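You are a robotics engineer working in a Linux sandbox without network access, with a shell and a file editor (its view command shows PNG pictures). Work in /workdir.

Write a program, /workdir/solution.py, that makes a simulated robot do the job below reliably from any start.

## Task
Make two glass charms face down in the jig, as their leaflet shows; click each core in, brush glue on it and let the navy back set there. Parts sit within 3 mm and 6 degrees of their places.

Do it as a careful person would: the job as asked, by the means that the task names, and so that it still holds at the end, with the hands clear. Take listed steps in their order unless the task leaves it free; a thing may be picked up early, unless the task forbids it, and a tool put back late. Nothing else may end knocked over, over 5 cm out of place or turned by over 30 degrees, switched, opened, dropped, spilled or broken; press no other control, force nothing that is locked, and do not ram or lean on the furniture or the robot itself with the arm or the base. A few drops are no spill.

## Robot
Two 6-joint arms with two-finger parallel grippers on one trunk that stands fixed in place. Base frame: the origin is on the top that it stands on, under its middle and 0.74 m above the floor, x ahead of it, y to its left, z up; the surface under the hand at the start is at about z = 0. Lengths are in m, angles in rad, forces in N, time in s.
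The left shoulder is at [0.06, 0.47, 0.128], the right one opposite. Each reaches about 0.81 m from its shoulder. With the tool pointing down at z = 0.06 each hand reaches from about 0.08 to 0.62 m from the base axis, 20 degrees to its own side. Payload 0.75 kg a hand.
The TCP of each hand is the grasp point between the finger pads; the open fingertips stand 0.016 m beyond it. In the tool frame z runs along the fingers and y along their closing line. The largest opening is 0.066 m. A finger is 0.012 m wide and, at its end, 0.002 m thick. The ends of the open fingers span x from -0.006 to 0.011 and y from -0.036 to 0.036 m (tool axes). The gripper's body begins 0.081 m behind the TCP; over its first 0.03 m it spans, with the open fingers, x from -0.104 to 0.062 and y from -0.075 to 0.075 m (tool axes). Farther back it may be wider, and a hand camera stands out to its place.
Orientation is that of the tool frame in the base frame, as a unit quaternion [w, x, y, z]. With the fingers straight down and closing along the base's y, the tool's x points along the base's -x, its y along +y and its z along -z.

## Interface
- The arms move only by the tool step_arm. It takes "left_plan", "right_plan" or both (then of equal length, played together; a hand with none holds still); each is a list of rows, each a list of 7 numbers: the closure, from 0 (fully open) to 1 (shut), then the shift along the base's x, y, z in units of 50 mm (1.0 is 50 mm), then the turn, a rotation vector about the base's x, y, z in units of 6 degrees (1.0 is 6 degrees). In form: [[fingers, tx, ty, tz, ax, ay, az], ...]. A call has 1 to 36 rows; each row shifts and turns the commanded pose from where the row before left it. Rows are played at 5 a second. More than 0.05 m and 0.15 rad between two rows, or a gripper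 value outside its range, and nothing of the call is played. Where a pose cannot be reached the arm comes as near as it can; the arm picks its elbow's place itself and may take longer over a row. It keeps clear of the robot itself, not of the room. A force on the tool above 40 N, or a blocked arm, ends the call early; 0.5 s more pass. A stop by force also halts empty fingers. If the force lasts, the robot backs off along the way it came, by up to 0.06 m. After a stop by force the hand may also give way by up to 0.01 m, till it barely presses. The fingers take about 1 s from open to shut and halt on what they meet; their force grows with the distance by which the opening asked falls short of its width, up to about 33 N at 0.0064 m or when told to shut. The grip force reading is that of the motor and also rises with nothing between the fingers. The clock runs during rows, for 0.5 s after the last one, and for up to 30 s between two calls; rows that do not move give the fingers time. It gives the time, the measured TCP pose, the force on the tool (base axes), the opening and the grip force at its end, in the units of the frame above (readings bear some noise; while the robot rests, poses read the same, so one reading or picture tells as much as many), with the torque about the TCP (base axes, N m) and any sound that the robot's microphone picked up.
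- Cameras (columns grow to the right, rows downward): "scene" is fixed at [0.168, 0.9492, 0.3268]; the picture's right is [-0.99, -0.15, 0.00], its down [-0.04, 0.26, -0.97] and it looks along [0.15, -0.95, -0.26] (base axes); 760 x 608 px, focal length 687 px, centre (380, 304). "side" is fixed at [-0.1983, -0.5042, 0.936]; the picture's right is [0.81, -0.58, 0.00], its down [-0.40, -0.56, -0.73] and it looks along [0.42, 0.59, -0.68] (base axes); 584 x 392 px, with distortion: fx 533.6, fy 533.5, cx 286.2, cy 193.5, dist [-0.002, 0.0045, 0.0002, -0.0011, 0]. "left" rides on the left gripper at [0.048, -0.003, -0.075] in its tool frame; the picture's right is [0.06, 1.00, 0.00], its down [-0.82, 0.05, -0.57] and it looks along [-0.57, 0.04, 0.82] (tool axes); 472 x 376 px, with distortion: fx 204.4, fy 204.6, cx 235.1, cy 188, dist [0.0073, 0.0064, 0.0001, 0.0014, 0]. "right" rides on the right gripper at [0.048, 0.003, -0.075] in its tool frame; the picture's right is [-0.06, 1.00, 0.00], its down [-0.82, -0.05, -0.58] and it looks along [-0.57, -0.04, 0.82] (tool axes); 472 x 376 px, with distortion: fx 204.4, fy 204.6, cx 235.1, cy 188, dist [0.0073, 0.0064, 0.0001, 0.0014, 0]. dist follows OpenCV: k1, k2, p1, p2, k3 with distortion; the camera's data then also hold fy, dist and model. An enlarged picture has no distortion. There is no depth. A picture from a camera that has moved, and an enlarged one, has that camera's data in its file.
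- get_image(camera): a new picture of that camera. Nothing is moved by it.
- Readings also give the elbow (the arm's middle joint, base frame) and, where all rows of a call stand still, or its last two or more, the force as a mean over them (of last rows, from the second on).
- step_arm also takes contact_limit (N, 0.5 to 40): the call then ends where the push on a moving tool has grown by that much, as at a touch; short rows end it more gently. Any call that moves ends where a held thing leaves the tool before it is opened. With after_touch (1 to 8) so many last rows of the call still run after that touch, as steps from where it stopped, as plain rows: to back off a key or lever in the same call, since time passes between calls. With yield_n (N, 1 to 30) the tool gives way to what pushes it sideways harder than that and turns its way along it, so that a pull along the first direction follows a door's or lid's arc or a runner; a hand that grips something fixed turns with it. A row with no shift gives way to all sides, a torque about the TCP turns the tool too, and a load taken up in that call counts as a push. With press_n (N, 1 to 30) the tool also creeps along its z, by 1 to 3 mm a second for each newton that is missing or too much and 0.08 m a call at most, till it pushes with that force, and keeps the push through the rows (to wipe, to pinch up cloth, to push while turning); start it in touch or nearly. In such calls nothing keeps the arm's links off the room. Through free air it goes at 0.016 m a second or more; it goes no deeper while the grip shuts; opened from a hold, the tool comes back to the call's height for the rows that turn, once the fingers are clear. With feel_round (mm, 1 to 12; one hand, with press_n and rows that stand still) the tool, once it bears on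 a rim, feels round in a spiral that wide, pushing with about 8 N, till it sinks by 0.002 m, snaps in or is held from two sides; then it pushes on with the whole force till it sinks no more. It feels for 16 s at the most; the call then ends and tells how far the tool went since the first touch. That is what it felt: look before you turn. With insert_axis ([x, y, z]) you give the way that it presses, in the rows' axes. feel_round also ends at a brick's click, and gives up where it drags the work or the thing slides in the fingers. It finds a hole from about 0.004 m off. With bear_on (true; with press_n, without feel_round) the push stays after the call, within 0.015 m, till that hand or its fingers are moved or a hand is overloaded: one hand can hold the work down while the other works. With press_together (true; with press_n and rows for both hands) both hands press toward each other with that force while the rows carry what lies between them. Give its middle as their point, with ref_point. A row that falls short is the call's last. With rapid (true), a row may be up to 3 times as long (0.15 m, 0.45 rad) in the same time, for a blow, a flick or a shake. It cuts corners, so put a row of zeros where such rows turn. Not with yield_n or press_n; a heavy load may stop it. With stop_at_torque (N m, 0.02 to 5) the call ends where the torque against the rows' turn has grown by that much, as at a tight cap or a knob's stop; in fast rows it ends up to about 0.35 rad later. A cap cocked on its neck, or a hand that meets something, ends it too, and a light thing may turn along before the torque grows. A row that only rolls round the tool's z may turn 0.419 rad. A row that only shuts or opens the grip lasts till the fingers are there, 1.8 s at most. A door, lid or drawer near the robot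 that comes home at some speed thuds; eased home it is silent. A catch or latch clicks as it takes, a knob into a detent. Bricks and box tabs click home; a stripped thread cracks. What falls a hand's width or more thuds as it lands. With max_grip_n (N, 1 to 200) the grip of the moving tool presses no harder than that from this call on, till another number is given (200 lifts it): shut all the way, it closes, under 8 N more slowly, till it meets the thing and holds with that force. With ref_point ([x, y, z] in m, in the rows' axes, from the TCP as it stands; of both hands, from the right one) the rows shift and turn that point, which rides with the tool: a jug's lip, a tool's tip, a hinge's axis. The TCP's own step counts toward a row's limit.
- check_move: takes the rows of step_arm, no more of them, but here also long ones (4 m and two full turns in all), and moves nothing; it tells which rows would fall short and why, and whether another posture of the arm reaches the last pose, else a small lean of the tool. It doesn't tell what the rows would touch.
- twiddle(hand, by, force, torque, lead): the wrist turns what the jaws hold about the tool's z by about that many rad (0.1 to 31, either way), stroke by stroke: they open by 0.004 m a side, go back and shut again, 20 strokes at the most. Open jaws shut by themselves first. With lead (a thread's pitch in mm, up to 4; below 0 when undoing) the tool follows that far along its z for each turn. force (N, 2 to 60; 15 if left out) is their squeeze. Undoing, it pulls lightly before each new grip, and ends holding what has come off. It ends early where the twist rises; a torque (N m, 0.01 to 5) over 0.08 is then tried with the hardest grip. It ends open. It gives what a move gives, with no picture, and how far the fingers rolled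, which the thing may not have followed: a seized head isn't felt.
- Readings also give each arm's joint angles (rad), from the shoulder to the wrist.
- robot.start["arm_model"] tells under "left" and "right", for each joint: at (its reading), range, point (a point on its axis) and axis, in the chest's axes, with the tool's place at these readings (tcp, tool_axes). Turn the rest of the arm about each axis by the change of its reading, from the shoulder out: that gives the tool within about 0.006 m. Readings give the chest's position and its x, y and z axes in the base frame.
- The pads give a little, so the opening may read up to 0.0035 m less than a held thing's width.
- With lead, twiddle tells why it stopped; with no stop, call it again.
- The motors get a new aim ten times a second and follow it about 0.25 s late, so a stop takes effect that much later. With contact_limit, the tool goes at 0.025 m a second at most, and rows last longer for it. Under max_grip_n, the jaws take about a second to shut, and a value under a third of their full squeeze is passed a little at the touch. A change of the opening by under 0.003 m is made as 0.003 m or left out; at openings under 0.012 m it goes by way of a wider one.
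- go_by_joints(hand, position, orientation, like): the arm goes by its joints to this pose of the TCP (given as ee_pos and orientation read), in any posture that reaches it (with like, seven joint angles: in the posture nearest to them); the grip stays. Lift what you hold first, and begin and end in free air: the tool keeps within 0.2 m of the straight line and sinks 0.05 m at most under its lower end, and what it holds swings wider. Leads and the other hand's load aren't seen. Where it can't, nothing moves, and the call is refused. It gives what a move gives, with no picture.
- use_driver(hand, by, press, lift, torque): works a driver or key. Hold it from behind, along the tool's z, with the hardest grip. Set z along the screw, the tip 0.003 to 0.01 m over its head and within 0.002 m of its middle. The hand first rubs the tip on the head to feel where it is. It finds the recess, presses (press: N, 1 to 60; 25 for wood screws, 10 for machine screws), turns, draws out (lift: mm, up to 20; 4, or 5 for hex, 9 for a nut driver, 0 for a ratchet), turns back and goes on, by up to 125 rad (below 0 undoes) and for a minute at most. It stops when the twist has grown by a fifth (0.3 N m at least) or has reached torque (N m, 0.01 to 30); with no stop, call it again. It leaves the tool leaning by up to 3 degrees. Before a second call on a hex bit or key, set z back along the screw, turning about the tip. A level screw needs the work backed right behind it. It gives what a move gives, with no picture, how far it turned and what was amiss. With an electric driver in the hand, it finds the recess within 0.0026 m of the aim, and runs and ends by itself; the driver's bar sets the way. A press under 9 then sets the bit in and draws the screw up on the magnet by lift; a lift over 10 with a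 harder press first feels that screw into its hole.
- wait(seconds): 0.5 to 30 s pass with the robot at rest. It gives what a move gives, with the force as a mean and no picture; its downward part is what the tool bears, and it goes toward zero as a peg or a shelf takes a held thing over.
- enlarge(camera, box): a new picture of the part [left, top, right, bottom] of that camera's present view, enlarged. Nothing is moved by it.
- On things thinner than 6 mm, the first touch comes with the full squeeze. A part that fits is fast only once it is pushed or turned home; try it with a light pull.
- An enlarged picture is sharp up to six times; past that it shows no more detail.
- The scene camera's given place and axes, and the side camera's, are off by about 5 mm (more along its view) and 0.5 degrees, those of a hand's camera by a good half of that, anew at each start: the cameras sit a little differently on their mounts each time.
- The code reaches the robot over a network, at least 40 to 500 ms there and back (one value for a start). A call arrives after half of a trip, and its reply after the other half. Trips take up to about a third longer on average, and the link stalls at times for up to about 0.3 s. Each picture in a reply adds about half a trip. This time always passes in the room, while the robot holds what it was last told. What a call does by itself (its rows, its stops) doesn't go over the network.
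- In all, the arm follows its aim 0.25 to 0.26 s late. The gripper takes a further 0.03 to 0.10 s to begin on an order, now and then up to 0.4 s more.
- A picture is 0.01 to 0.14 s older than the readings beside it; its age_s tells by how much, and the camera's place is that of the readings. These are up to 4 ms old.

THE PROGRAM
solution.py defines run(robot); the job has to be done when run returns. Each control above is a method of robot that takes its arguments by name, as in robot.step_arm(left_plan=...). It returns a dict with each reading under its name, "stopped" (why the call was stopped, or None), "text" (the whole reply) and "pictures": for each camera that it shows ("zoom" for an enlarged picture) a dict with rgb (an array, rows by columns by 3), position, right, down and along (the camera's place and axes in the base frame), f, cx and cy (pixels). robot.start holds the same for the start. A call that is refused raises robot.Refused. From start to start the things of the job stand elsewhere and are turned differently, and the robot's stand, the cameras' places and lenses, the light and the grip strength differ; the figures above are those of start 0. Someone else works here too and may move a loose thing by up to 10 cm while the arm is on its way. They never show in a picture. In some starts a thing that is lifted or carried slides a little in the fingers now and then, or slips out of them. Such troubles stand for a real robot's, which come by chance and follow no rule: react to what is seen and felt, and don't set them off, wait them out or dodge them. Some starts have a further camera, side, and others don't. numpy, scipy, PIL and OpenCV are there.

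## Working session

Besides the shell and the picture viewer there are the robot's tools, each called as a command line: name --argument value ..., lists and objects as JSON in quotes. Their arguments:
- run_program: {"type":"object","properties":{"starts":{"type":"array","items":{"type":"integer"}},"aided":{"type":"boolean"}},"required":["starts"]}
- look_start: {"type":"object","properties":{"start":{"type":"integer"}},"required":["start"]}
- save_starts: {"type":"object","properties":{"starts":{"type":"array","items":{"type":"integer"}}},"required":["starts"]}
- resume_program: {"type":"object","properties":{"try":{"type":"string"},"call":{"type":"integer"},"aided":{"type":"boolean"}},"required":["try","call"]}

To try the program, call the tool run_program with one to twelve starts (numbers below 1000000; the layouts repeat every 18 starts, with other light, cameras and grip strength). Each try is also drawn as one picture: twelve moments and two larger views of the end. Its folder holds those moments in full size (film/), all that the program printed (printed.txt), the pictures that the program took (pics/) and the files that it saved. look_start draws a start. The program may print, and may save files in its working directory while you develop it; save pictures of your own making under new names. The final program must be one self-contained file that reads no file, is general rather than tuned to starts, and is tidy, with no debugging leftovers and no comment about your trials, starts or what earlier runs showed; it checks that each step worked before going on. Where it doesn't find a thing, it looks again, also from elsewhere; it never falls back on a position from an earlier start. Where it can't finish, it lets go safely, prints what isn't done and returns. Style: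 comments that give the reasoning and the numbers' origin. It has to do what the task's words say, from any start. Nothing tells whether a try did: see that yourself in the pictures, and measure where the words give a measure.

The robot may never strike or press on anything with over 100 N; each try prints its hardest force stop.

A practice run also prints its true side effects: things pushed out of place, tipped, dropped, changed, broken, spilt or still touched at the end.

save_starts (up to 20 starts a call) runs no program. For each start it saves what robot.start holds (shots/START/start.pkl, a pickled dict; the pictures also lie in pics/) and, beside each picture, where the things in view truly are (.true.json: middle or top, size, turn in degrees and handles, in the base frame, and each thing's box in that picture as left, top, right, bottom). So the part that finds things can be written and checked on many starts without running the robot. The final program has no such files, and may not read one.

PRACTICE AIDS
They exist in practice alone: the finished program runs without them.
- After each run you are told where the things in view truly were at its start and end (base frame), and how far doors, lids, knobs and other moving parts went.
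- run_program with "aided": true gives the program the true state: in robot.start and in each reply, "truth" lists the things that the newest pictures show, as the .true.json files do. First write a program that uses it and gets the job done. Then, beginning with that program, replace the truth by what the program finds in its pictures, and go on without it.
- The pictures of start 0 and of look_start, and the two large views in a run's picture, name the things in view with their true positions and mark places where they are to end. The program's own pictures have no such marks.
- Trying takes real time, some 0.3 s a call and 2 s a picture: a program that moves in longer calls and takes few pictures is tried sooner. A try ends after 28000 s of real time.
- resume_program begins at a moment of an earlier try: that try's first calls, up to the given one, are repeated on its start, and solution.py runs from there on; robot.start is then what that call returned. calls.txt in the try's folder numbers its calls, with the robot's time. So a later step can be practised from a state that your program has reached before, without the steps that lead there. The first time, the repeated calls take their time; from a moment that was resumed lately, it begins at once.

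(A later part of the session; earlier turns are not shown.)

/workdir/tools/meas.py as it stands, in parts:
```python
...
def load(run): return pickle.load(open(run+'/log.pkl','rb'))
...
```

View /workdir/view/a.png

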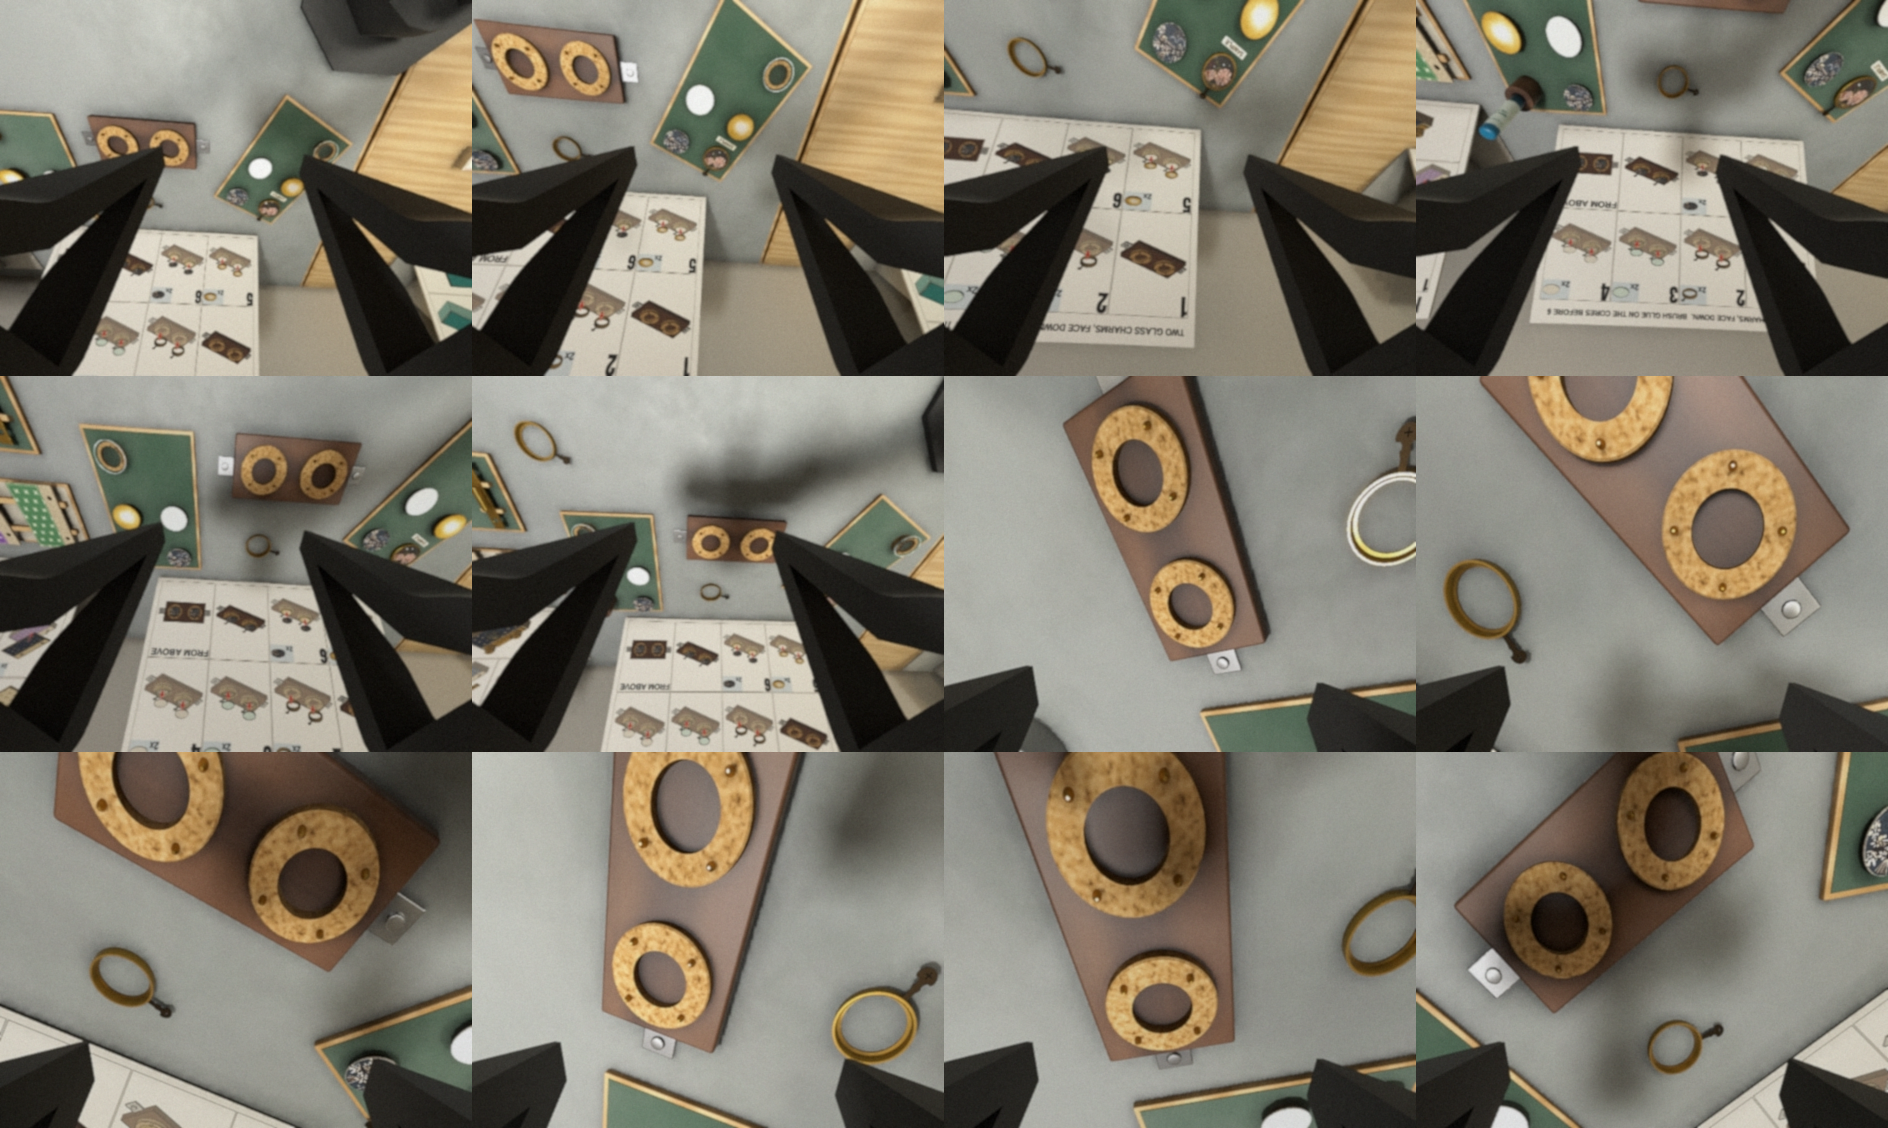

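```bash
cd /workdir; ls; ls runs; cat exp/base.py; cat tools/kin.py; cat exp/e5.py
```

```text
exp
pics
runs
shots
solution.py
start0
tools
view
002_start1
003_start4
003_start6
004_start0
005_start0
006_start3
007_start6
008_start0
008_start1
008_start14
008_start6
import numpy as np, pickle, cv2
from scipy.spatial.transform import Rotation as Rot
def q2R(q): return Rot.from_quat([q[1],q[2],q[3],q[0]]).as_matrix()
def R2q(R):
    q=Rot.from_matrix(R).as_quat(); return [q[3],q[0],q[1],q[2]]
R0=np.diag([-1.,1,-1])
def ori(yaw,tilt,flip=False):
    R=Rot.from_euler('ZY',[yaw,-tilt],degrees=True).as_matrix()@R0
    return R@np.diag([-1.,-1,1]) if flip else R
class Log:
    def __init__(s,robot):
        s.r=robot; s.log=[('start',{},robot.start)]
        s.last=robot.start
        s.cp={h:np.array(robot.start[h+'_ee_pos']) for h in('left','right')}
        s.cR={h:q2R(robot.start[h+'_orientation']) for h in('left','right')}
        s.f={'left':0.,'right':0.}
    def call(s,name,**k):
        r=getattr(s.r,name)(**k); s.log.append((name,k,r))
        if 'left_ee_pos' in r: s.last=r
        return r
    def save(s): pickle.dump(s.log,open('log.pkl','wb'))
    def move(s,p,R=None,f=None,hand='left',step=0.03,rstep=0.1,hold=0,show=True,**k):
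        p=np.array(p,float); R=s.cR[hand] if R is None else R
        if f is not None: s.f[hand]=f
        d=p-s.cp[hand]; w=Rot.from_matrix(R@s.cR[hand].T).as_rotvec()
        n=int(max(1,np.ceil(np.linalg.norm(d)/step),np.ceil(np.linalg.norm(w)/rstep)))
        row=[s.f[hand]]+list(map(float,d/n/0.05))+list(map(float,w/n/np.radians(6)))
        rows=[row]*n+[[s.f[hand]]+[0]*6]*hold
        while rows:
            r=s.call('step_arm',**{hand+'_plan':rows[:36]},**k); rows=rows[36:]
        s.cp[hand]=p; s.cR[hand]=R
        e=np.array(r[hand+'_ee_pos'])-p
        er=np.degrees(Rot.from_matrix(q2R(r[hand+'_orientation'])@R.T).as_rotvec())
        if show: print(len(s.log)-1,'t',r['time'],'cmd',p.round(4),'err mm',(e*1e3).round(1),'deg',er.round(2),'F',r[hand+'_contact_force'],'gap',r[hand+'_finger_gap'],r[hand+'_gripper_force'],r['stopped'],list(r['pictures']))
        return r
def proj(p,P):
    d=np.array(P)-p['position']; z=d@p['along']
    return np.array([p['cx']+p['f']*(d@p['right'])/z,p['cy']+p['f']*(d@p['down'])/z])
def zoom_at(L,cam,pic,P,k):
    H,W=pic['rgb'].shape[:2]; u,v=proj(pic,P); w,h=W/k,H/k
    u=np.clip(u-w/2,0,W-w); v=np.clip(v-h/2,0,H-h)
    return L.call('enlarge',camera=cam,box=[float(u),float(v),float(u+w),float(v+h)])
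import numpy as np
from scipy.spatial.transform import Rotation as Rot
def q2R(q): return Rot.from_quat([q[1],q[2],q[3],q[0]]).as_matrix()
IDX=[0,1,3,4,5,6]
def rodr(a,t):
    K=np.array([[0,-a[2],a[1]],[a[2],0,-a[0]],[-a[1],a[0],0]])
    return np.eye(3)+np.sin(t)*K+(1-np.cos(t))*K@K
class Kin:
    def __init__(s,start,hand='left'):
        m=start['arm_model'][hand]
        s.at=np.array(m['at'])[IDX]; s.pt=np.array(m['point'])[IDX]+[0,0,0.128]
        ax=np.array(m['axis'])[IDX]; s.ax=ax/np.linalg.norm(ax,axis=1)[:,None]
        s.tcp=np.array(m['tcp'])+[0,0,0.128]; s.R=Rot.from_matrix(np.array(m['tool_axes']).T).as_matrix()
    def fk(s,q,jac=False):
        R=np.eye(3); t=np.zeros(3); A=[];P=[]
        for i in range(6):
            A.append(R@s.ax[i]); P.append(R@s.pt[i]+t)
            Ri=rodr(s.ax[i],q[i]-s.at[i])
            t=t+R@(s.pt[i]-Ri@s.pt[i]); R=R@Ri
        p=R@s.tcp+t; Rt=R@s.R
        if not jac: return p,Rt
        A=np.array(A);P=np.array(P)
        return p,Rt,np.vstack([np.cross(A,p-P).T,A.T])
    def ik(s,p,R,q):
        q=np.array(q,float)
        for _ in range(30):
            p1,R1,J=s.fk(q,True)
            e=np.r_[p-p1,Rot.from_matrix(R@R1.T).as_rotvec()]
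            if np.abs(e).max()<1e-7: break
            d=np.linalg.solve(J.T@J+1e-6*np.eye(6),J.T@e); q+=d/max(1,np.abs(d).max()/0.3)
        return q
    def meas(s,r,hand='left'):
        q0=np.array(r[hand+'_joint angles'])[IDX]; q=q0.copy()
        p=np.array(r[hand+'_ee_pos']); R=q2R(r[hand+'_orientation'])
        for _ in range(2):
            p1,R1,J=s.fk(q,True)
            W=np.r_[[1/1e-4]*3,[1/6e-4]*3]
            e=np.r_[W*np.r_[p-p1,Rot.from_matrix(R@R1.T).as_rotvec()],(q0-q)/6e-4]
            q+=np.linalg.lstsq(np.vstack([W[:,None]*J,np.eye(6)/6e-4]),e,rcond=None)[0]
        return q
def commands(log,hand='left'):
    st=log[0][2]; p=np.array(st[hand+'_ee_pos']); R=q2R(st[hand+'_orientation']); out=[]
    for name,k,r in log[1:]:
        if name in('step_arm','wait'):
            for row in k.get(hand+'_plan',[]):
                p=p+np.array(row[1:4])*0.05; R=Rot.from_rotvec(np.array(row[4:7])*np.radians(6)).as_matrix()@R
            out.append((p.copy(),R.copy(),r))
    return out
SURVEY=[([0.19,0.30,0.25],0,0),([0.30,0.36,0.25],0,0),([0.39,0.33,0.25],0,10),([0.35,0.10,0.25],0,15),([0.28,0.08,0.24],0,0),([0.17,0.10,0.25],0,0)]
def run(robot):
    L=Log(robot); K=Kin(robot.start); rng=np.random.default_rng(1)
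    try:
        if robot.start['right_ee_pos'][1]>-0.3: L.move([0.33,-0.40,0.26],hand='right',show=False)
        for p,y,t in SURVEY:
            L.move(p,ori(y,t),show=False,hold=2); L.call('get_image',camera='left')
        if CAL:
            n=0; J=np.array([0.31,0.17,0.02])
            while n<22:
                R=Rot.from_rotvec(np.r_[rng.uniform(-.45,.45,2),0]).as_matrix()@ori(rng.uniform(-150,80),0)
                d=R@np.array([-np.sin(.1),0,np.cos(.1)]); cam=J-d*rng.uniform(.19,.28); p=cam-R@[0.048,0,-0.075]
                if p[0]>0.38: continue
                L.move(p,R,show=False,hold=2); n+=1
                L.call('enlarge',camera='left',box=[118,0,354,188])
    finally:
        L.save()
```

```bash
cd /workdir; cat tools/meas.py; cat tools/mont.py; ls runs/008_start0 runs/008_start0/pics | head -80
```

```text
"""Development helper: fit free dimensions and poses of wire models to pictures."""
import numpy as np, cv2, pickle
from scipy.spatial.transform import Rotation as Rot
from scipy.optimize import least_squares
def load(run): return pickle.load(open(run+'/log.pkl','rb'))
def pics(log): return [(i,n,p) for i,(nm,k,r) in enumerate(log) for n,p in r.get('pictures',{}).items()]
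def camR(p): return Rot.from_matrix(np.array([p['right'],p['down'],p['along']]).T).as_matrix()
def img(p):
    im=p['rgb']
    if 'dist' in p:
        K=np.array([[p['f'],0,p['cx']-.5],[0,p['fy'],p['cy']-.5],[0,0,1]]); K2=K.copy(); K2[1,1]=p['f']
        im=cv2.undistort(im,K,np.array(p['dist']),None,K2)
    return im
def project(p,R,t,X):
    c=(X-t)@R
    return np.stack([p['cx']-.5+p['f']*c[:,0]/c[:,2],p['cy']-.5+p['f']*c[:,1]/c[:,2]],1)
def circle(c,r,n=72):
    a=np.arange(n)*2*np.pi/n; u=np.stack([np.cos(a),np.sin(a),0*a],1)
    return np.array(c)+r*u,np.stack([-u[:,1],u[:,0],0*a],1),u
def line(a,b,n=20):
    a=np.array(a,float);b=np.array(b,float); s=(np.arange(n)[:,None]+.5)/n
    return a+s*(b-a),np.tile((b-a)/np.linalg.norm(b-a),(n,1))
def edges(F,uv,nr,w):
    s=np.arange(-w-1,w+1.01,.5); P=(uv[:,None]+s[None,:,None]*nr[:,None]).astype(np.float32)
    pr=cv2.remap(F,P[...,0],P[...,1],cv2.INTER_CUBIC,borderMode=cv2.BORDER_REPLICATE)
    g=np.linalg.norm(pr[:,2:]-pr[:,:-2],axis=2); s=s[1:-1]
    k=np.argmax((g*np.exp(-.5*(s/w)**2))[:,1:-1],1)+1; i=np.arange(len(k))
    for _ in range(2): k=np.clip(k+(g[i,k+1]>g[i,k])-1*(g[i,k-1]>g[i,k]),1,len(s)-2)
    a,b,c=g[i,k-1],g[i,k],g[i,k+1]; d=s[k]+.5*np.clip(.5*(a-c)/np.minimum(a-2*b+c,-1e-6),-1,1)
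    H,W=F.shape[:2]; ok=(uv[:,0]>3)&(uv[:,0]<W-4)&(uv[:,1]>3)&(uv[:,1]<H-4)
    return d,b*ok
def fit(views,model,dims,free,ws=(12,8,5,3,2,2),sig=1.2):
    """views: list of [pic,R,t]; model(dims,eye)->X,T; each view's camera pose is free."""
    Fs=[cv2.GaussianBlur(img(v[0]).astype(np.float32),(0,0),sig) for v in views]
    dims=dict(dims)
    for w in ws:
        obs=[]
        for (p,R,t),F in zip(views,Fs):
            X,T,vis=model(dims,t); uv=project(p,R,t,X); tg=project(p,R,t,X+T*1e-4)-uv; tg/=np.linalg.norm(tg,axis=1)[:,None]
            nr=np.stack([-tg[:,1],tg[:,0]],1); d,g=edges(F,uv,nr,w); ok=vis&(g>2.5)
            obs.append((uv+d[:,None]*nr,nr,ok,t.copy()))
        fr=free if w<=5 else []
        def res(x):
            D=dict(dims); D.update({k:dims[k]+x[i]*1e-3 for i,k in enumerate(fr)}); out=[x[:len(fr)]*.05]
            for j,((p,R,t),(q,nr,ok,e)) in enumerate(zip(views,obs)):
                y=x[len(fr)+6*j:][:6]; X=model(D,e)[0]
                out.append((((project(p,Rot.from_rotvec(y[:3]*.01).as_matrix()@R,t+y[3:]*1e-3,X)-q)*nr).sum(1))[ok]); out.append(y*.02)
            return np.concatenate(out)
        s=least_squares(res,np.zeros(len(fr)+6*len(views)),loss='cauchy',f_scale=max(.4,w/5),max_nfev=25); x=s.x
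        dims.update({k:dims[k]+x[i]*1e-3 for i,k in enumerate(fr)})
        for j,v in enumerate(views):
            y=x[len(fr)+6*j:][:6]; v[1]=Rot.from_rotvec(y[:3]*.01).as_matrix()@v[1]; v[2]=v[2]+y[3:]*1e-3
    print('median res',np.median(np.abs(s.fun)).round(2),{k:round(dims[k]*1e3,2) for k in free})
    return dims
def draw(v,model,dims,k=1):
    p,R,t=v; im=cv2.resize(img(p)[:,:,::-1],None,fx=k,fy=k,interpolation=cv2.INTER_CUBIC); X,T,vis=model(dims,t)
    for u in ((project(p,R,t,X[vis])+.5)*k-.5):
        if np.abs(u).max()<5000: cv2.circle(im,tuple((u*16).round().astype(int).tolist()),14,(255,0,255),-1,cv2.LINE_AA,4)
    return im
def pnp(p,X,uv):
    K=np.array([[p['f'],0,p['cx']-.5],[0,p['f'],p['cy']-.5],[0,0,1]])
    ok,r,t=cv2.solvePnP(np.array(X,float),np.array(uv,float),K,None,flags=cv2.SOLVEPNP_SQPNP)
    R=cv2.Rodrigues(r)[0].T
    return [p,R,-R@t[:,0]]
def cat(parts):
    return tuple(np.concatenate([q[i] if np.ndim(q[i]) else np.full(len(q[0]),q[i]) for q in parts]) for i in range(3))
def facing(X,u,eye):
    d=eye-X; return (d*u).sum(1)/np.linalg.norm(d,axis=1)
import sys,cv2,numpy as np
def mont(ims,cols,out,w=None):
    ims=[cv2.imread(i) if isinstance(i,str) else i for i in ims]
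    if w: ims=[cv2.resize(i,(w,int(i.shape[0]*w/i.shape[1])),interpolation=cv2.INTER_AREA if w<i.shape[1] else cv2.INTER_CUBIC) for i in ims]
    H=max(i.shape[0] for i in ims); W=max(i.shape[1] for i in ims)
    M=np.zeros((H*((len(ims)+cols-1)//cols),W*cols,3),np.uint8)
    for k,i in enumerate(ims): M[k//cols*H:k//cols*H+i.shape[0],k%cols*W:k%cols*W+i.shape[1]]=i
    cv2.imwrite(out,M)
if __name__=='__main__':
    mont(sys.argv[4:],int(sys.argv[2]),sys.argv[1],int(sys.argv[3]) or None)
runs/008_start0:
calls.txt
film
film.png
log.pkl
pics
printed.txt
solution.py

runs/008_start0/pics:
000_left.json
000_left.png
000_right.json
000_right.png
000_scene.json
000_scene.png
000_side.json
000_side.png
002_left.json
002_left.png
004_left.json
004_left.png
007_left.json
007_left.png
009_left.json
009_left.png
011_left.json
011_left.png
014_left.json
014_left.png
017_zoom.json
017_zoom.png
020_zoom.json
020_zoom.png
022_zoom.json
022_zoom.png
025_zoom.json
025_zoom.png
027_zoom.json
027_zoom.png
030_zoom.json
030_zoom.png
032_zoom.json
032_zoom.png
034_zoom.json
034_zoom.png
037_zoom.json
037_zoom.png
039_zoom.json
039_zoom.png
042_zoom.json
042_zoom.png
044_zoom.json
044_zoom.png
047_zoom.json
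047_zoom.png
049_zoom.json
049_zoom.png
052_zoom.json
052_zoom.png
054_zoom.json
054_zoom.png
057_zoom.json
057_zoom.png
059_zoom.json
059_zoom.png
061_zoom.json
061_zoom.png
064_zoom.json
064_zoom.png
066_zoom.json
066_zoom.png
069_zoom.json
069_zoom.png
```

```bash
cd /workdir; python3 tools/mont.py view/a.png 3 472 runs/008_start0/pics/{002,004,007,009,011,014}_left.png runs/008_start0/pics/{017,020,022,025,027,030}_zoom.png; cat runs/008_start0/pics/017_zoom.json; cat shots/0/pics/000_scene.true.json | head -60
```

```text
{"position": [0.4265, 0.194, 0.2653], "right": [0.8359, -0.3912, -0.385], "down": [-0.057, -0.7595, 0.648], "along": [-0.5458, -0.5198, -0.6572], "f": 410.1, "cx": 234.7, "cy": 374.3, "age_s": 0.018}{"time_s": 0.0, "things": [{"name": "brass bezel", "centre": [0.447, 0.153, 0.004], "size": [0.043, 0.062, 0.008], "yaw": 99.0, "tilt": 0, "foot_top_z": [0.0, 0.008], "box": [229, 373, 278, 391]}, {"name": "glass cabochon", "centre": [0.224, 0.382, 0.018], "size": [0.038, 0.038, 0.007], "yaw": -82.0, "tilt": 0, "foot_top_z": [0.014, 0.021], "box": [386, 461, 428, 484]}, {"name": "picture disc", "centre": [0.313, 0.324, 0.019], "size": [0.038, 0.038, 0.001], "yaw": -82.0, "tilt": 0, "foot_top_z": [0.018, 0.019], "box": [307, 429, 345, 447]}, {"name": "navy card back", "centre": [0.384, 0.333, 0.019], "size": [0.038, 0.038, 0.001], "yaw": -82.0, "tilt": 0, "foot_top_z": [0.018, 0.019], "box": [235, 429, 274, 447]}, {"name": "brass bezel", "centre": [0.192, 0.097, 0.004], "size": [0.043, 0.062, 0.008], "yaw": 159.0, "tilt": 0, "foot_top_z": [0.0, 0.008], "box": [436, 367, 470, 389]}, {"name": "glass cabochon", "centre": [0.33, -0.083, 0.018], "size": [0.038, 0.038, 0.007], "yaw": -93.0, "tilt": 0, "foot_top_z": [0.014, 0.021], "box": [361, 317, 385, 326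]}, {"name": "picture disc", "centre": [0.413, -0.017, 0.019], "size": [0.038, 0.038, 0.001], "yaw": -93.0, "tilt": 0, "foot_top_z": [0.018, 0.019], "box": [299, 328, 324, 337]}, {"name": "navy card back", "centre": [0.485, -0.02, 0.019], "size": [0.038, 0.038, 0.001], "yaw": -93.0, "tilt": 0, "foot_top_z": [0.018, 0.019], "box": [253, 326, 278, 334]}, {"name": "inked core", "centre": [0.303, 0.393, 0.02], "size": [0.038, 0.038, 0.003], "yaw": -82.0, "tilt": 0, "foot_top_z": [0.018, 0.021], "box": [298, 460, 340, 484]}, {"name": "inked core", "centre": [0.41, -0.087, 0.02], "size": [0.038, 0.038, 0.003], "yaw": -93.0, "tilt": 0, "foot_top_z": [0.018, 0.021], "box": [312, 315, 336, 323]}, {"name": "album page", "centre": [0.425, -0.463, 0.017], "size": [0.058, 0.1, 0.002], "yaw": -90.0, "tilt": 0, "foot_top_z": [0.016, 0.019], "box": [332, 266, 383, 274]}, {"name": "album page", "centre": [0.425, -0.551, 0.017], "size": [0.058, 0.1, 0.002], "yaw": -90.0, "tilt": 0, "foot_top_z": [0.016, 0.019], "box": [340, 258, 388, 266]}, {"name": "album front cover", "centre": [0.425, -0.375, 0.018], "size": [0.058, 0.1, 0.003], "yaw": -90.0, "tilt": 0, "foot_top_z": [0.016, 0.019], "box": [322, 275, 376, 284]}, {"name": "page board", "centre": [0.425, -0.375, 0.008], "size": [0.44, 0.1, 0.016], "yaw": -90.0, "tilt": 0, "foot_top_z": [0.0, 0.016], "box": [296, 263, 389, 319]}, {"name": "nut board", "centre": [0.295, -0.525, 0.004], "size": [0.1, 0.07, 0.008], "yaw": -90.0, "tilt": 0, "foot_top_z": [0.0, 0.008], "box": [403, 265, 439, 279]}, {"name": "album back cover", "centre": [0.285, -0.375, 0.012], "size": [0.058, 0.1, 0.024], "yaw": -90.0, "tilt": 0, "foot_top_z": [0.0, 0.024], "box": [392, 280, 445, 295]}]}
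```

View /workdir/view/a.png

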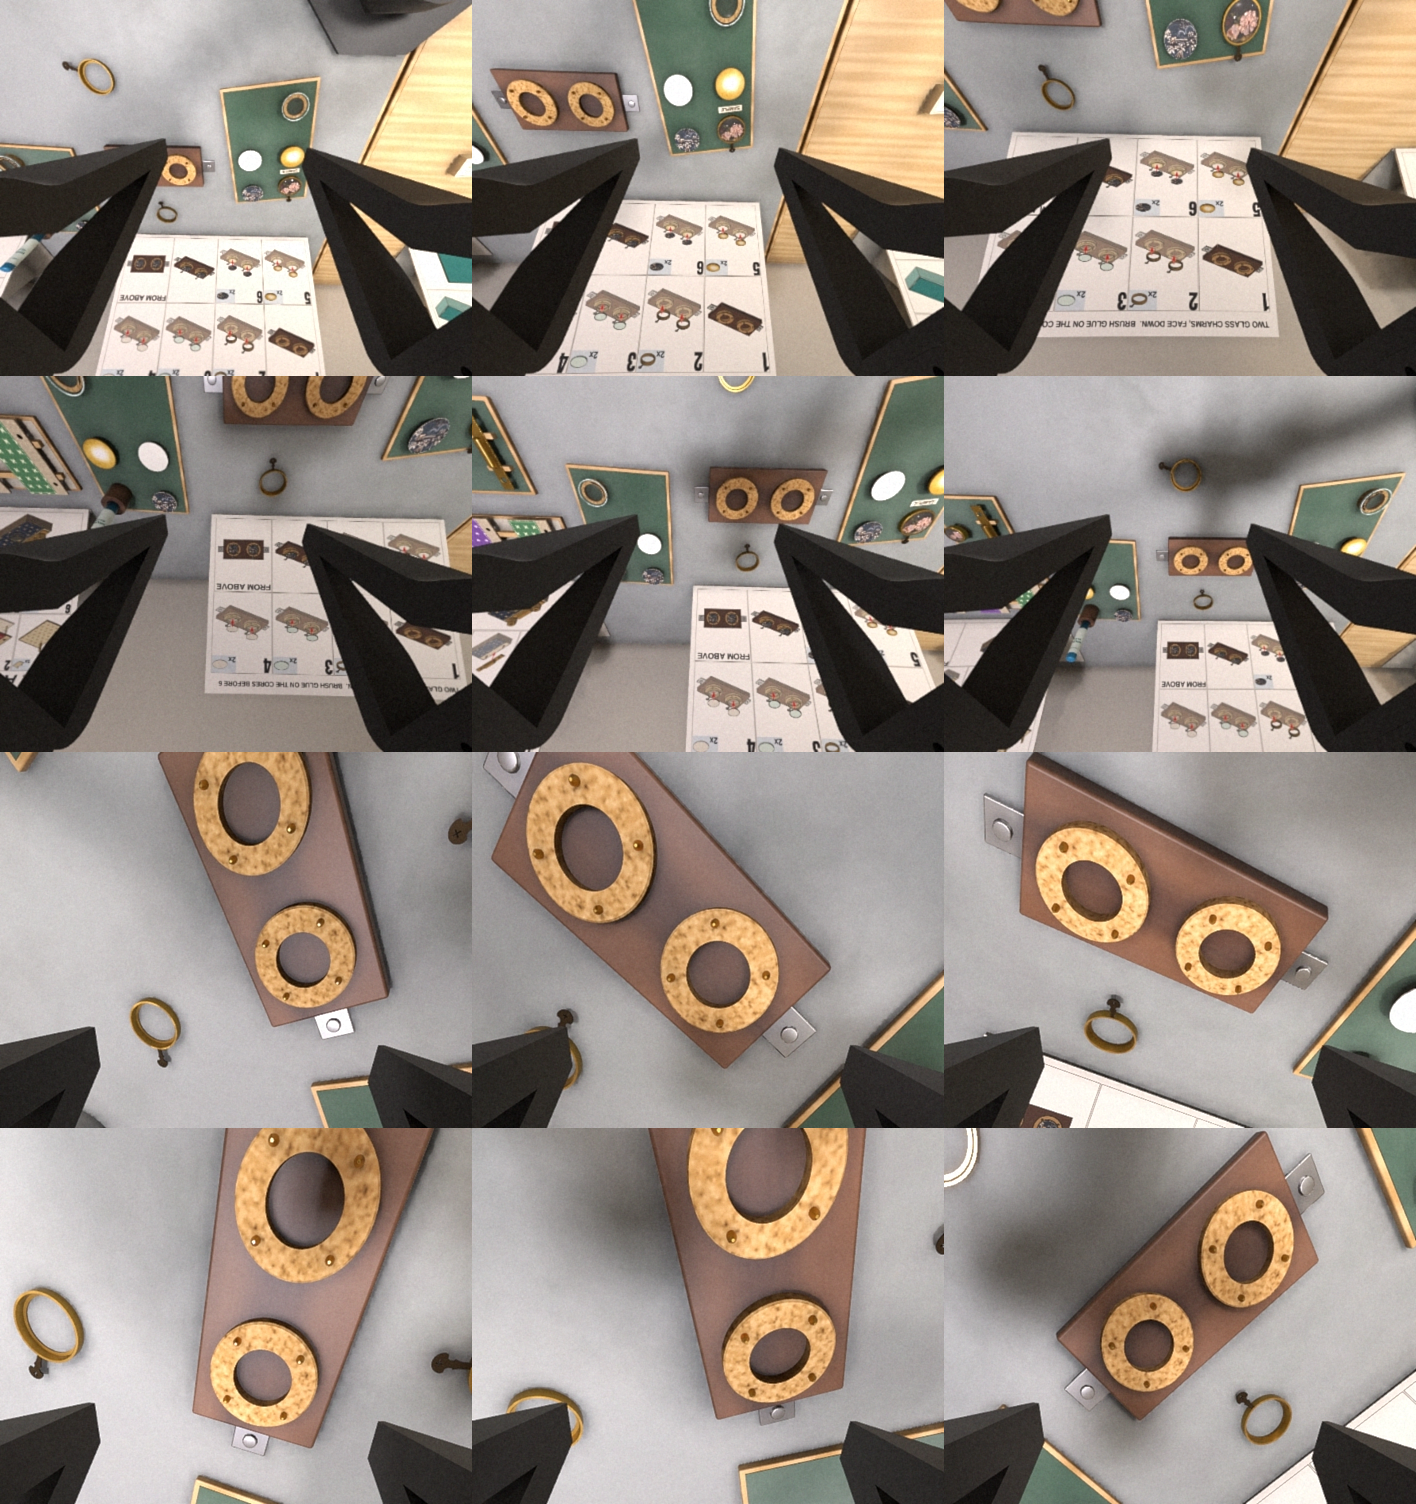

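View /workdir/start0/pics/000_scene.png

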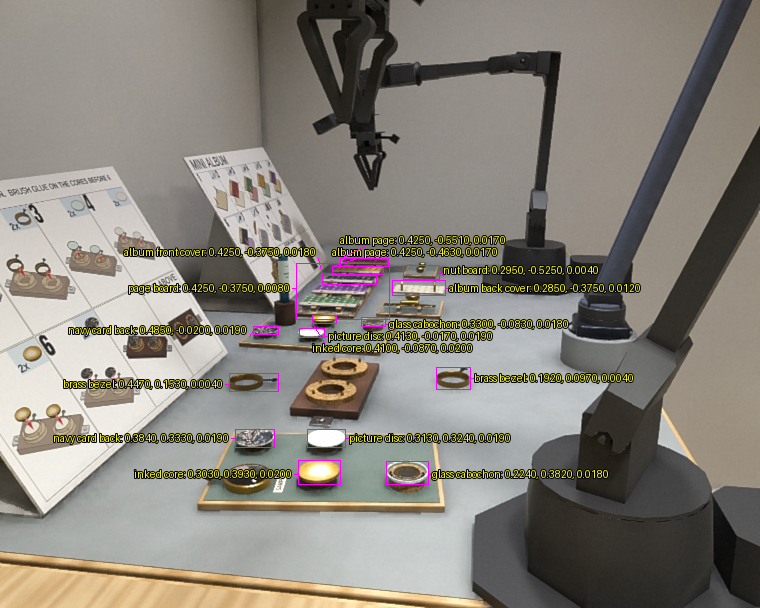

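```bash
cd /workdir; ls -la tools exp view | head -80; cat runs/008_start0/pics/002_left.json; echo; cat runs/008_start0/pics/000_left.json; python3 - <<'E'
import pickle,numpy as np
log=pickle.load(open('runs/008_start0/log.pkl','rb'))
print(log[0][2]['arm_model']['left'])
for n,k,r in log[1:4]: print(n,{a:b for a,b in r.items() if a not in('pictures','truth')})
print([t for t in log[2][2]['truth']])
E
```

```text
exp:
total 32
drwxr-xr-x 2 agent agent 4096 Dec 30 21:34 .
drwxr-xr-x 9 agent agent 4096 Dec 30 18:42 ..
-rw-r--r-- 1 agent agent 2252 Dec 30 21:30 base.py
-rw-r--r-- 1 agent agent 1357 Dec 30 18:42 e1.py
-rw-r--r-- 1 agent agent  525 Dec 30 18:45 e2.py
-rw-r--r-- 1 agent agent 1470 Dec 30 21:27 e3.py
-rw-r--r-- 1 agent agent  768 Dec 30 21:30 e4.py
-rw-r--r-- 1 agent agent  948 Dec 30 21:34 e5.py

tools:
total 24
drwxr-xr-x 2 agent agent 4096 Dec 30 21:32 .
drwxr-xr-x 9 agent agent 4096 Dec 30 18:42 ..
-rw-r--r-- 1 agent agent 2217 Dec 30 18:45 kin.py
-rw-r--r-- 1 agent agent 4000 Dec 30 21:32 meas.py
-rw-r--r-- 1 agent agent  617 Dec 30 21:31 mont.py
-rw-r--r-- 1 agent agent  860 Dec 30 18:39 over.py

view:
total 14284
drwxr-xr-x 2 agent agent    4096 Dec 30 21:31 .
drwxr-xr-x 9 agent agent    4096 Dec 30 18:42 ..
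-rw-r--r-- 1 agent agent 3480516 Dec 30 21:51 a.png
-rw-r--r-- 1 agent agent 1978619 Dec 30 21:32 b.png
-rw-r--r-- 1 agent agent 4589705 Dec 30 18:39 scenes0.png
-rw-r--r-- 1 agent agent 4562316 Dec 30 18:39 scenes1.png
{"position": [0.1447, 0.2963, 0.3263], "right": [-0.0602, 0.9982, 0.0091], "down": [0.8201, 0.0442, 0.5705], "along": [0.569, 0.0418, -0.8213], "f": 204.4, "cx": 235.1, "cy": 188.0, "fy": 204.6, "dist": [0.0073, 0.0064, 0.0001, 0.0014, 0], "model": "radial", "age_s": 0.031}
{"position": [0.2266, 0.3707, 0.4192], "right": [-0.059, 0.9983, 0.0034], "down": [0.8202, 0.0466, 0.5702], "along": [0.569, 0.0365, -0.8214], "f": 204.4, "cx": 235.1, "cy": 188.0, "fy": 204.6, "dist": [0.0073, 0.0064, 0.0001, 0.0014, 0], "model": "radial", "age_s": 0.032}{'at': [0.42342, -0.3351, 0.0, 1.52455, -0.0014, 1.95966, 0.42097], 'range': [[-3.05433, 3.05433], [-1.81514, 1.22173], [0.0, 0.0], [0.03491, 3.10669], [-3.05433, 3.05433], [-1.8326, 2.19911], [-3.05433, 3.05433]], 'point': [[0.06, 0.47, -0.048], [0.06, 0.47, 0.0], [0.06, 0.47, 0.0], [0.0213, 0.4874, 0.3029], [0.1905, 0.4112, 0.3774], [0.2752, 0.373, 0.4146], [0.2745, 0.3734, 0.3099]], 'axis': [[0.0, 0.0, -1.0], [0.4109, 0.9117, 0.0], [0.0, 0.0, 0.0], [0.4109, 0.9117, 0.0], [-0.8462, 0.3814, -0.3722], [0.4105, 0.9119, 0.0012], [0.0062, -0.0042, 1.0]], 'slides': [False, False, False, False, False, False, False], 'tcp': [0.274, 0.3738, 0.2149], 'tool_axes': [[-1.0, 0.0013, 0.0054], [0.0013, 1.0, 0.0042], [-0.0054, 0.0042, -1.0]]}
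step_arm {'stopped': None, 'text': "time: 2.0\nleft_ee_pos: [0.1918, 0.2998, 0.2498]\nleft_orientation: [-0.003, 0.0, 1.0, 0.005]\nleft_contact_force: [5.4, -5.9, 5.9]\nleft_mean force: [5.31, -5.93, 5.1]\nleft_ft_torque: [0.26, 0.21, -0.02]\nleft_finger_gap: 0.0659\nleft_gripper_force: 0.0\nleft_joint angles: [0.913, -0.466, 0.0, 1.946, -0.002, 1.672, 0.913]\nleft_elbow: [0.0098, 0.5338, 0.4231]\nright_ee_pos: [0.3957, -0.4699, 0.2043]\nright_orientation: [-0.006, 0.0, 1.0, -0.001]\nright_contact_force: [-0.4, 0.0, 1.0]\nright_mean force: [-0.54, 0.41, 0.48]\nright_ft_torque: [-0.07, 0.11, 0.01]\nright_finger_gap: 0.0659\nright_gripper_force: 0.0\nright_joint angles: [0.002, -0.066, 0.0, 1.73, -0.002, 1.492, 0.002]\nright_elbow: [0.0991, -0.47, 0.431]\nleft joints allow a turn about the tool's z of: [3.84, -2.094]\nchest position: [-0.0001, 0.0, 0.1278]\nchest axes: [[1.0, 0.0, 0.0], [0.0, 1.0, 0.0], [0.0, 0.0, 1.0]]", 'time': 2.0, 'left_ee_pos': [0.1918, 0.2998, 0.2498], 'left_orientation': [-0.003, 0.0, 1.0, 0.005], 'left_contact_force': [5.4, -5.9, 5.9], 'left_mean force': [5.31, -5.93, 5.1], 'left_ft_torque': [0.26, 0.21, -0.02], 'left_finger_gap': 0.0659, 'left_gripper_force': 0.0, 'left_joint angles': [0.913, -0.466, 0.0, 1.946, -0.002, 1.672, 0.913], 'left_elbow': [0.0098, 0.5338, 0.4231], 'right_ee_pos': [0.3957, -0.4699, 0.2043], 'right_orientation': [-0.006, 0.0, 1.0, -0.001], 'right_contact_force': [-0.4, 0.0, 1.0], 'right_mean force': [-0.54, 0.41, 0.48], 'right_ft_torque': [-0.07, 0.11, 0.01], 'right_finger_gap': 0.0659, 'right_gripper_force': 0.0, 'right_joint angles': [0.002, -0.066, 0.0, 1.73, -0.002, 1.492, 0.002], 'right_elbow': [0.0991, -0.47, 0.431], "left joints allow a turn about the tool's z of": [3.84, -2.094], 'chest position': [-0.0001, 0.0, 0.1278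], 'chest axes': [[1.0, 0.0, 0.0], [0.0, 1.0, 0.0], [0.0, 0.0, 1.0]]}
get_image {'stopped': None, 'text': 'taken', 'taken': ''}
step_arm {'stopped': None, 'text': "time: 4.1\nleft_ee_pos: [0.2978, 0.3623, 0.2485]\nleft_orientation: [-0.002, -0.001, 1.0, -0.001]\nleft_contact_force: [-6.9, 1.6, -3.9]\nleft_mean force: [-6.63, 2.55, -4.72]\nleft_ft_torque: [0.13, 0.21, 0.03]\nleft_finger_gap: 0.0659\nleft_gripper_force: 0.0\nleft_joint angles: [0.422, -0.319, 0.0, 1.834, 0.003, 1.63, 0.422]\nleft_elbow: [0.0247, 0.486, 0.4321]\nright_ee_pos: [0.3957, -0.47, 0.2042]\nright_orientation: [-0.006, 0.0, 1.0, -0.001]\nright_contact_force: [0.6, -0.1, 0.9]\nright_mean force: [-0.52, 0.22, 0.37]\nright_ft_torque: [-0.09, 0.11, -0.04]\nright_finger_gap: 0.0659\nright_gripper_force: 0.1\nright_joint angles: [0.002, -0.066, 0.0, 1.73, -0.002, 1.492, 0.002]\nright_elbow: [0.0991, -0.47, 0.431]\nleft joints allow a turn about the tool's z of: [3.491, -2.618]\nchest position: [-0.0001, 0.0, 0.1278]\nchest axes: [[1.0, 0.0, 0.0], [0.0, 1.0, 0.0], [0.0, 0.0, 1.0]]", 'time': 4.1, 'left_ee_pos': [0.2978, 0.3623, 0.2485], 'left_orientation': [-0.002, -0.001, 1.0, -0.001], 'left_contact_force': [-6.9, 1.6, -3.9], 'left_mean force': [-6.63, 2.55, -4.72], 'left_ft_torque': [0.13, 0.21, 0.03], 'left_finger_gap': 0.0659, 'left_gripper_force': 0.0, 'left_joint angles': [0.422, -0.319, 0.0, 1.834, 0.003, 1.63, 0.422], 'left_elbow': [0.0247, 0.486, 0.4321], 'right_ee_pos': [0.3957, -0.47, 0.2042], 'right_orientation': [-0.006, 0.0, 1.0, -0.001], 'right_contact_force': [0.6, -0.1, 0.9], 'right_mean force': [-0.52, 0.22, 0.37], 'right_ft_torque': [-0.09, 0.11, -0.04], 'right_finger_gap': 0.0659, 'right_gripper_force': 0.1, 'right_joint angles': [0.002, -0.066, 0.0, 1.73, -0.002, 1.492, 0.002], 'right_elbow':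 [0.0991, -0.47, 0.431], "left joints allow a turn about the tool's z of": [3.491, -2.618], 'chest position': [-0.0001, 0.0, 0.1278], 'chest axes': [[1.0, 0.0, 0.0], [0.0, 1.0, 0.0], [0.0, 0.0, 1.0]]}
[{'name': 'brass bezel', 'centre': [0.447, 0.153, 0.004], 'size': [0.043, 0.062, 0.008], 'yaw': 99.0, 'tilt': 0, 'foot_top_z': [0.0, 0.008]}, {'name': 'glass cabochon', 'centre': [0.224, 0.382, 0.018], 'size': [0.038, 0.038, 0.007], 'yaw': -82.0, 'tilt': 0, 'foot_top_z': [0.014, 0.021]}, {'name': 'picture disc', 'centre': [0.313, 0.324, 0.019], 'size': [0.038, 0.038, 0.001], 'yaw': -82.0, 'tilt': 0, 'foot_top_z': [0.018, 0.019]}, {'name': 'navy card back', 'centre': [0.384, 0.333, 0.019], 'size': [0.038, 0.038, 0.001], 'yaw': -82.0, 'tilt': 0, 'foot_top_z': [0.018, 0.019]}, {'name': 'brass bezel', 'centre': [0.192, 0.097, 0.004], 'size': [0.043, 0.062, 0.008], 'yaw': 159.0, 'tilt': 0, 'foot_top_z': [0.0, 0.008]}, {'name': 'glass cabochon', 'centre': [0.33, -0.083, 0.018], 'size': [0.038, 0.038, 0.007], 'yaw': -93.0, 'tilt': 0, 'foot_top_z': [0.014, 0.021]}, {'name': 'picture disc', 'centre': [0.413, -0.017, 0.019], 'size': [0.038, 0.038, 0.001], 'yaw': -93.0, 'tilt': 0, 'foot_top_z': [0.018, 0.019]}, {'name': 'navy card back', 'centre': [0.485, -0.02, 0.019], 'size': [0.038, 0.038, 0.001], 'yaw': -93.0, 'tilt': 0, 'foot_top_z': [0.018, 0.019]}, {'name': 'inked core', 'centre': [0.303, 0.393, 0.02], 'size': [0.038, 0.038, 0.003], 'yaw': -82.0, 'tilt': 0, 'foot_top_z': [0.018, 0.021]}, {'name': 'inked core', 'centre': [0.41, -0.087, 0.02], 'size': [0.038, 0.038, 0.003], 'yaw': -93.0, 'tilt': 0, 'foot_top_z': [0.018, 0.021]}, {'name': 'album page', 'centre': [0.425, -0.463, 0.017], 'size': [0.058, 0.1, 0.002], 'yaw': -90.0, 'tilt': 0, 'foot_top_z': [0.016, 0.019]}, {'name': 'album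 page', 'centre': [0.425, -0.551, 0.017], 'size': [0.058, 0.1, 0.002], 'yaw': -90.0, 'tilt': 0, 'foot_top_z': [0.016, 0.019]}, {'name': 'album front cover', 'centre': [0.425, -0.375, 0.018], 'size': [0.058, 0.1, 0.003], 'yaw': -90.0, 'tilt': 0, 'foot_top_z': [0.016, 0.019]}, {'name': 'page board', 'centre': [0.425, -0.375, 0.008], 'size': [0.44, 0.1, 0.016], 'yaw': -90.0, 'tilt': 0, 'foot_top_z': [0.0, 0.016]}, {'name': 'nut board', 'centre': [0.295, -0.525, 0.004], 'size': [0.1, 0.07, 0.008], 'yaw': -90.0, 'tilt': 0, 'foot_top_z': [0.0, 0.008]}, {'name': 'album back cover', 'centre': [0.285, -0.375, 0.012], 'size': [0.058, 0.1, 0.024], 'yaw': -90.0, 'tilt': 0, 'foot_top_z': [0.0, 0.024]}]
```

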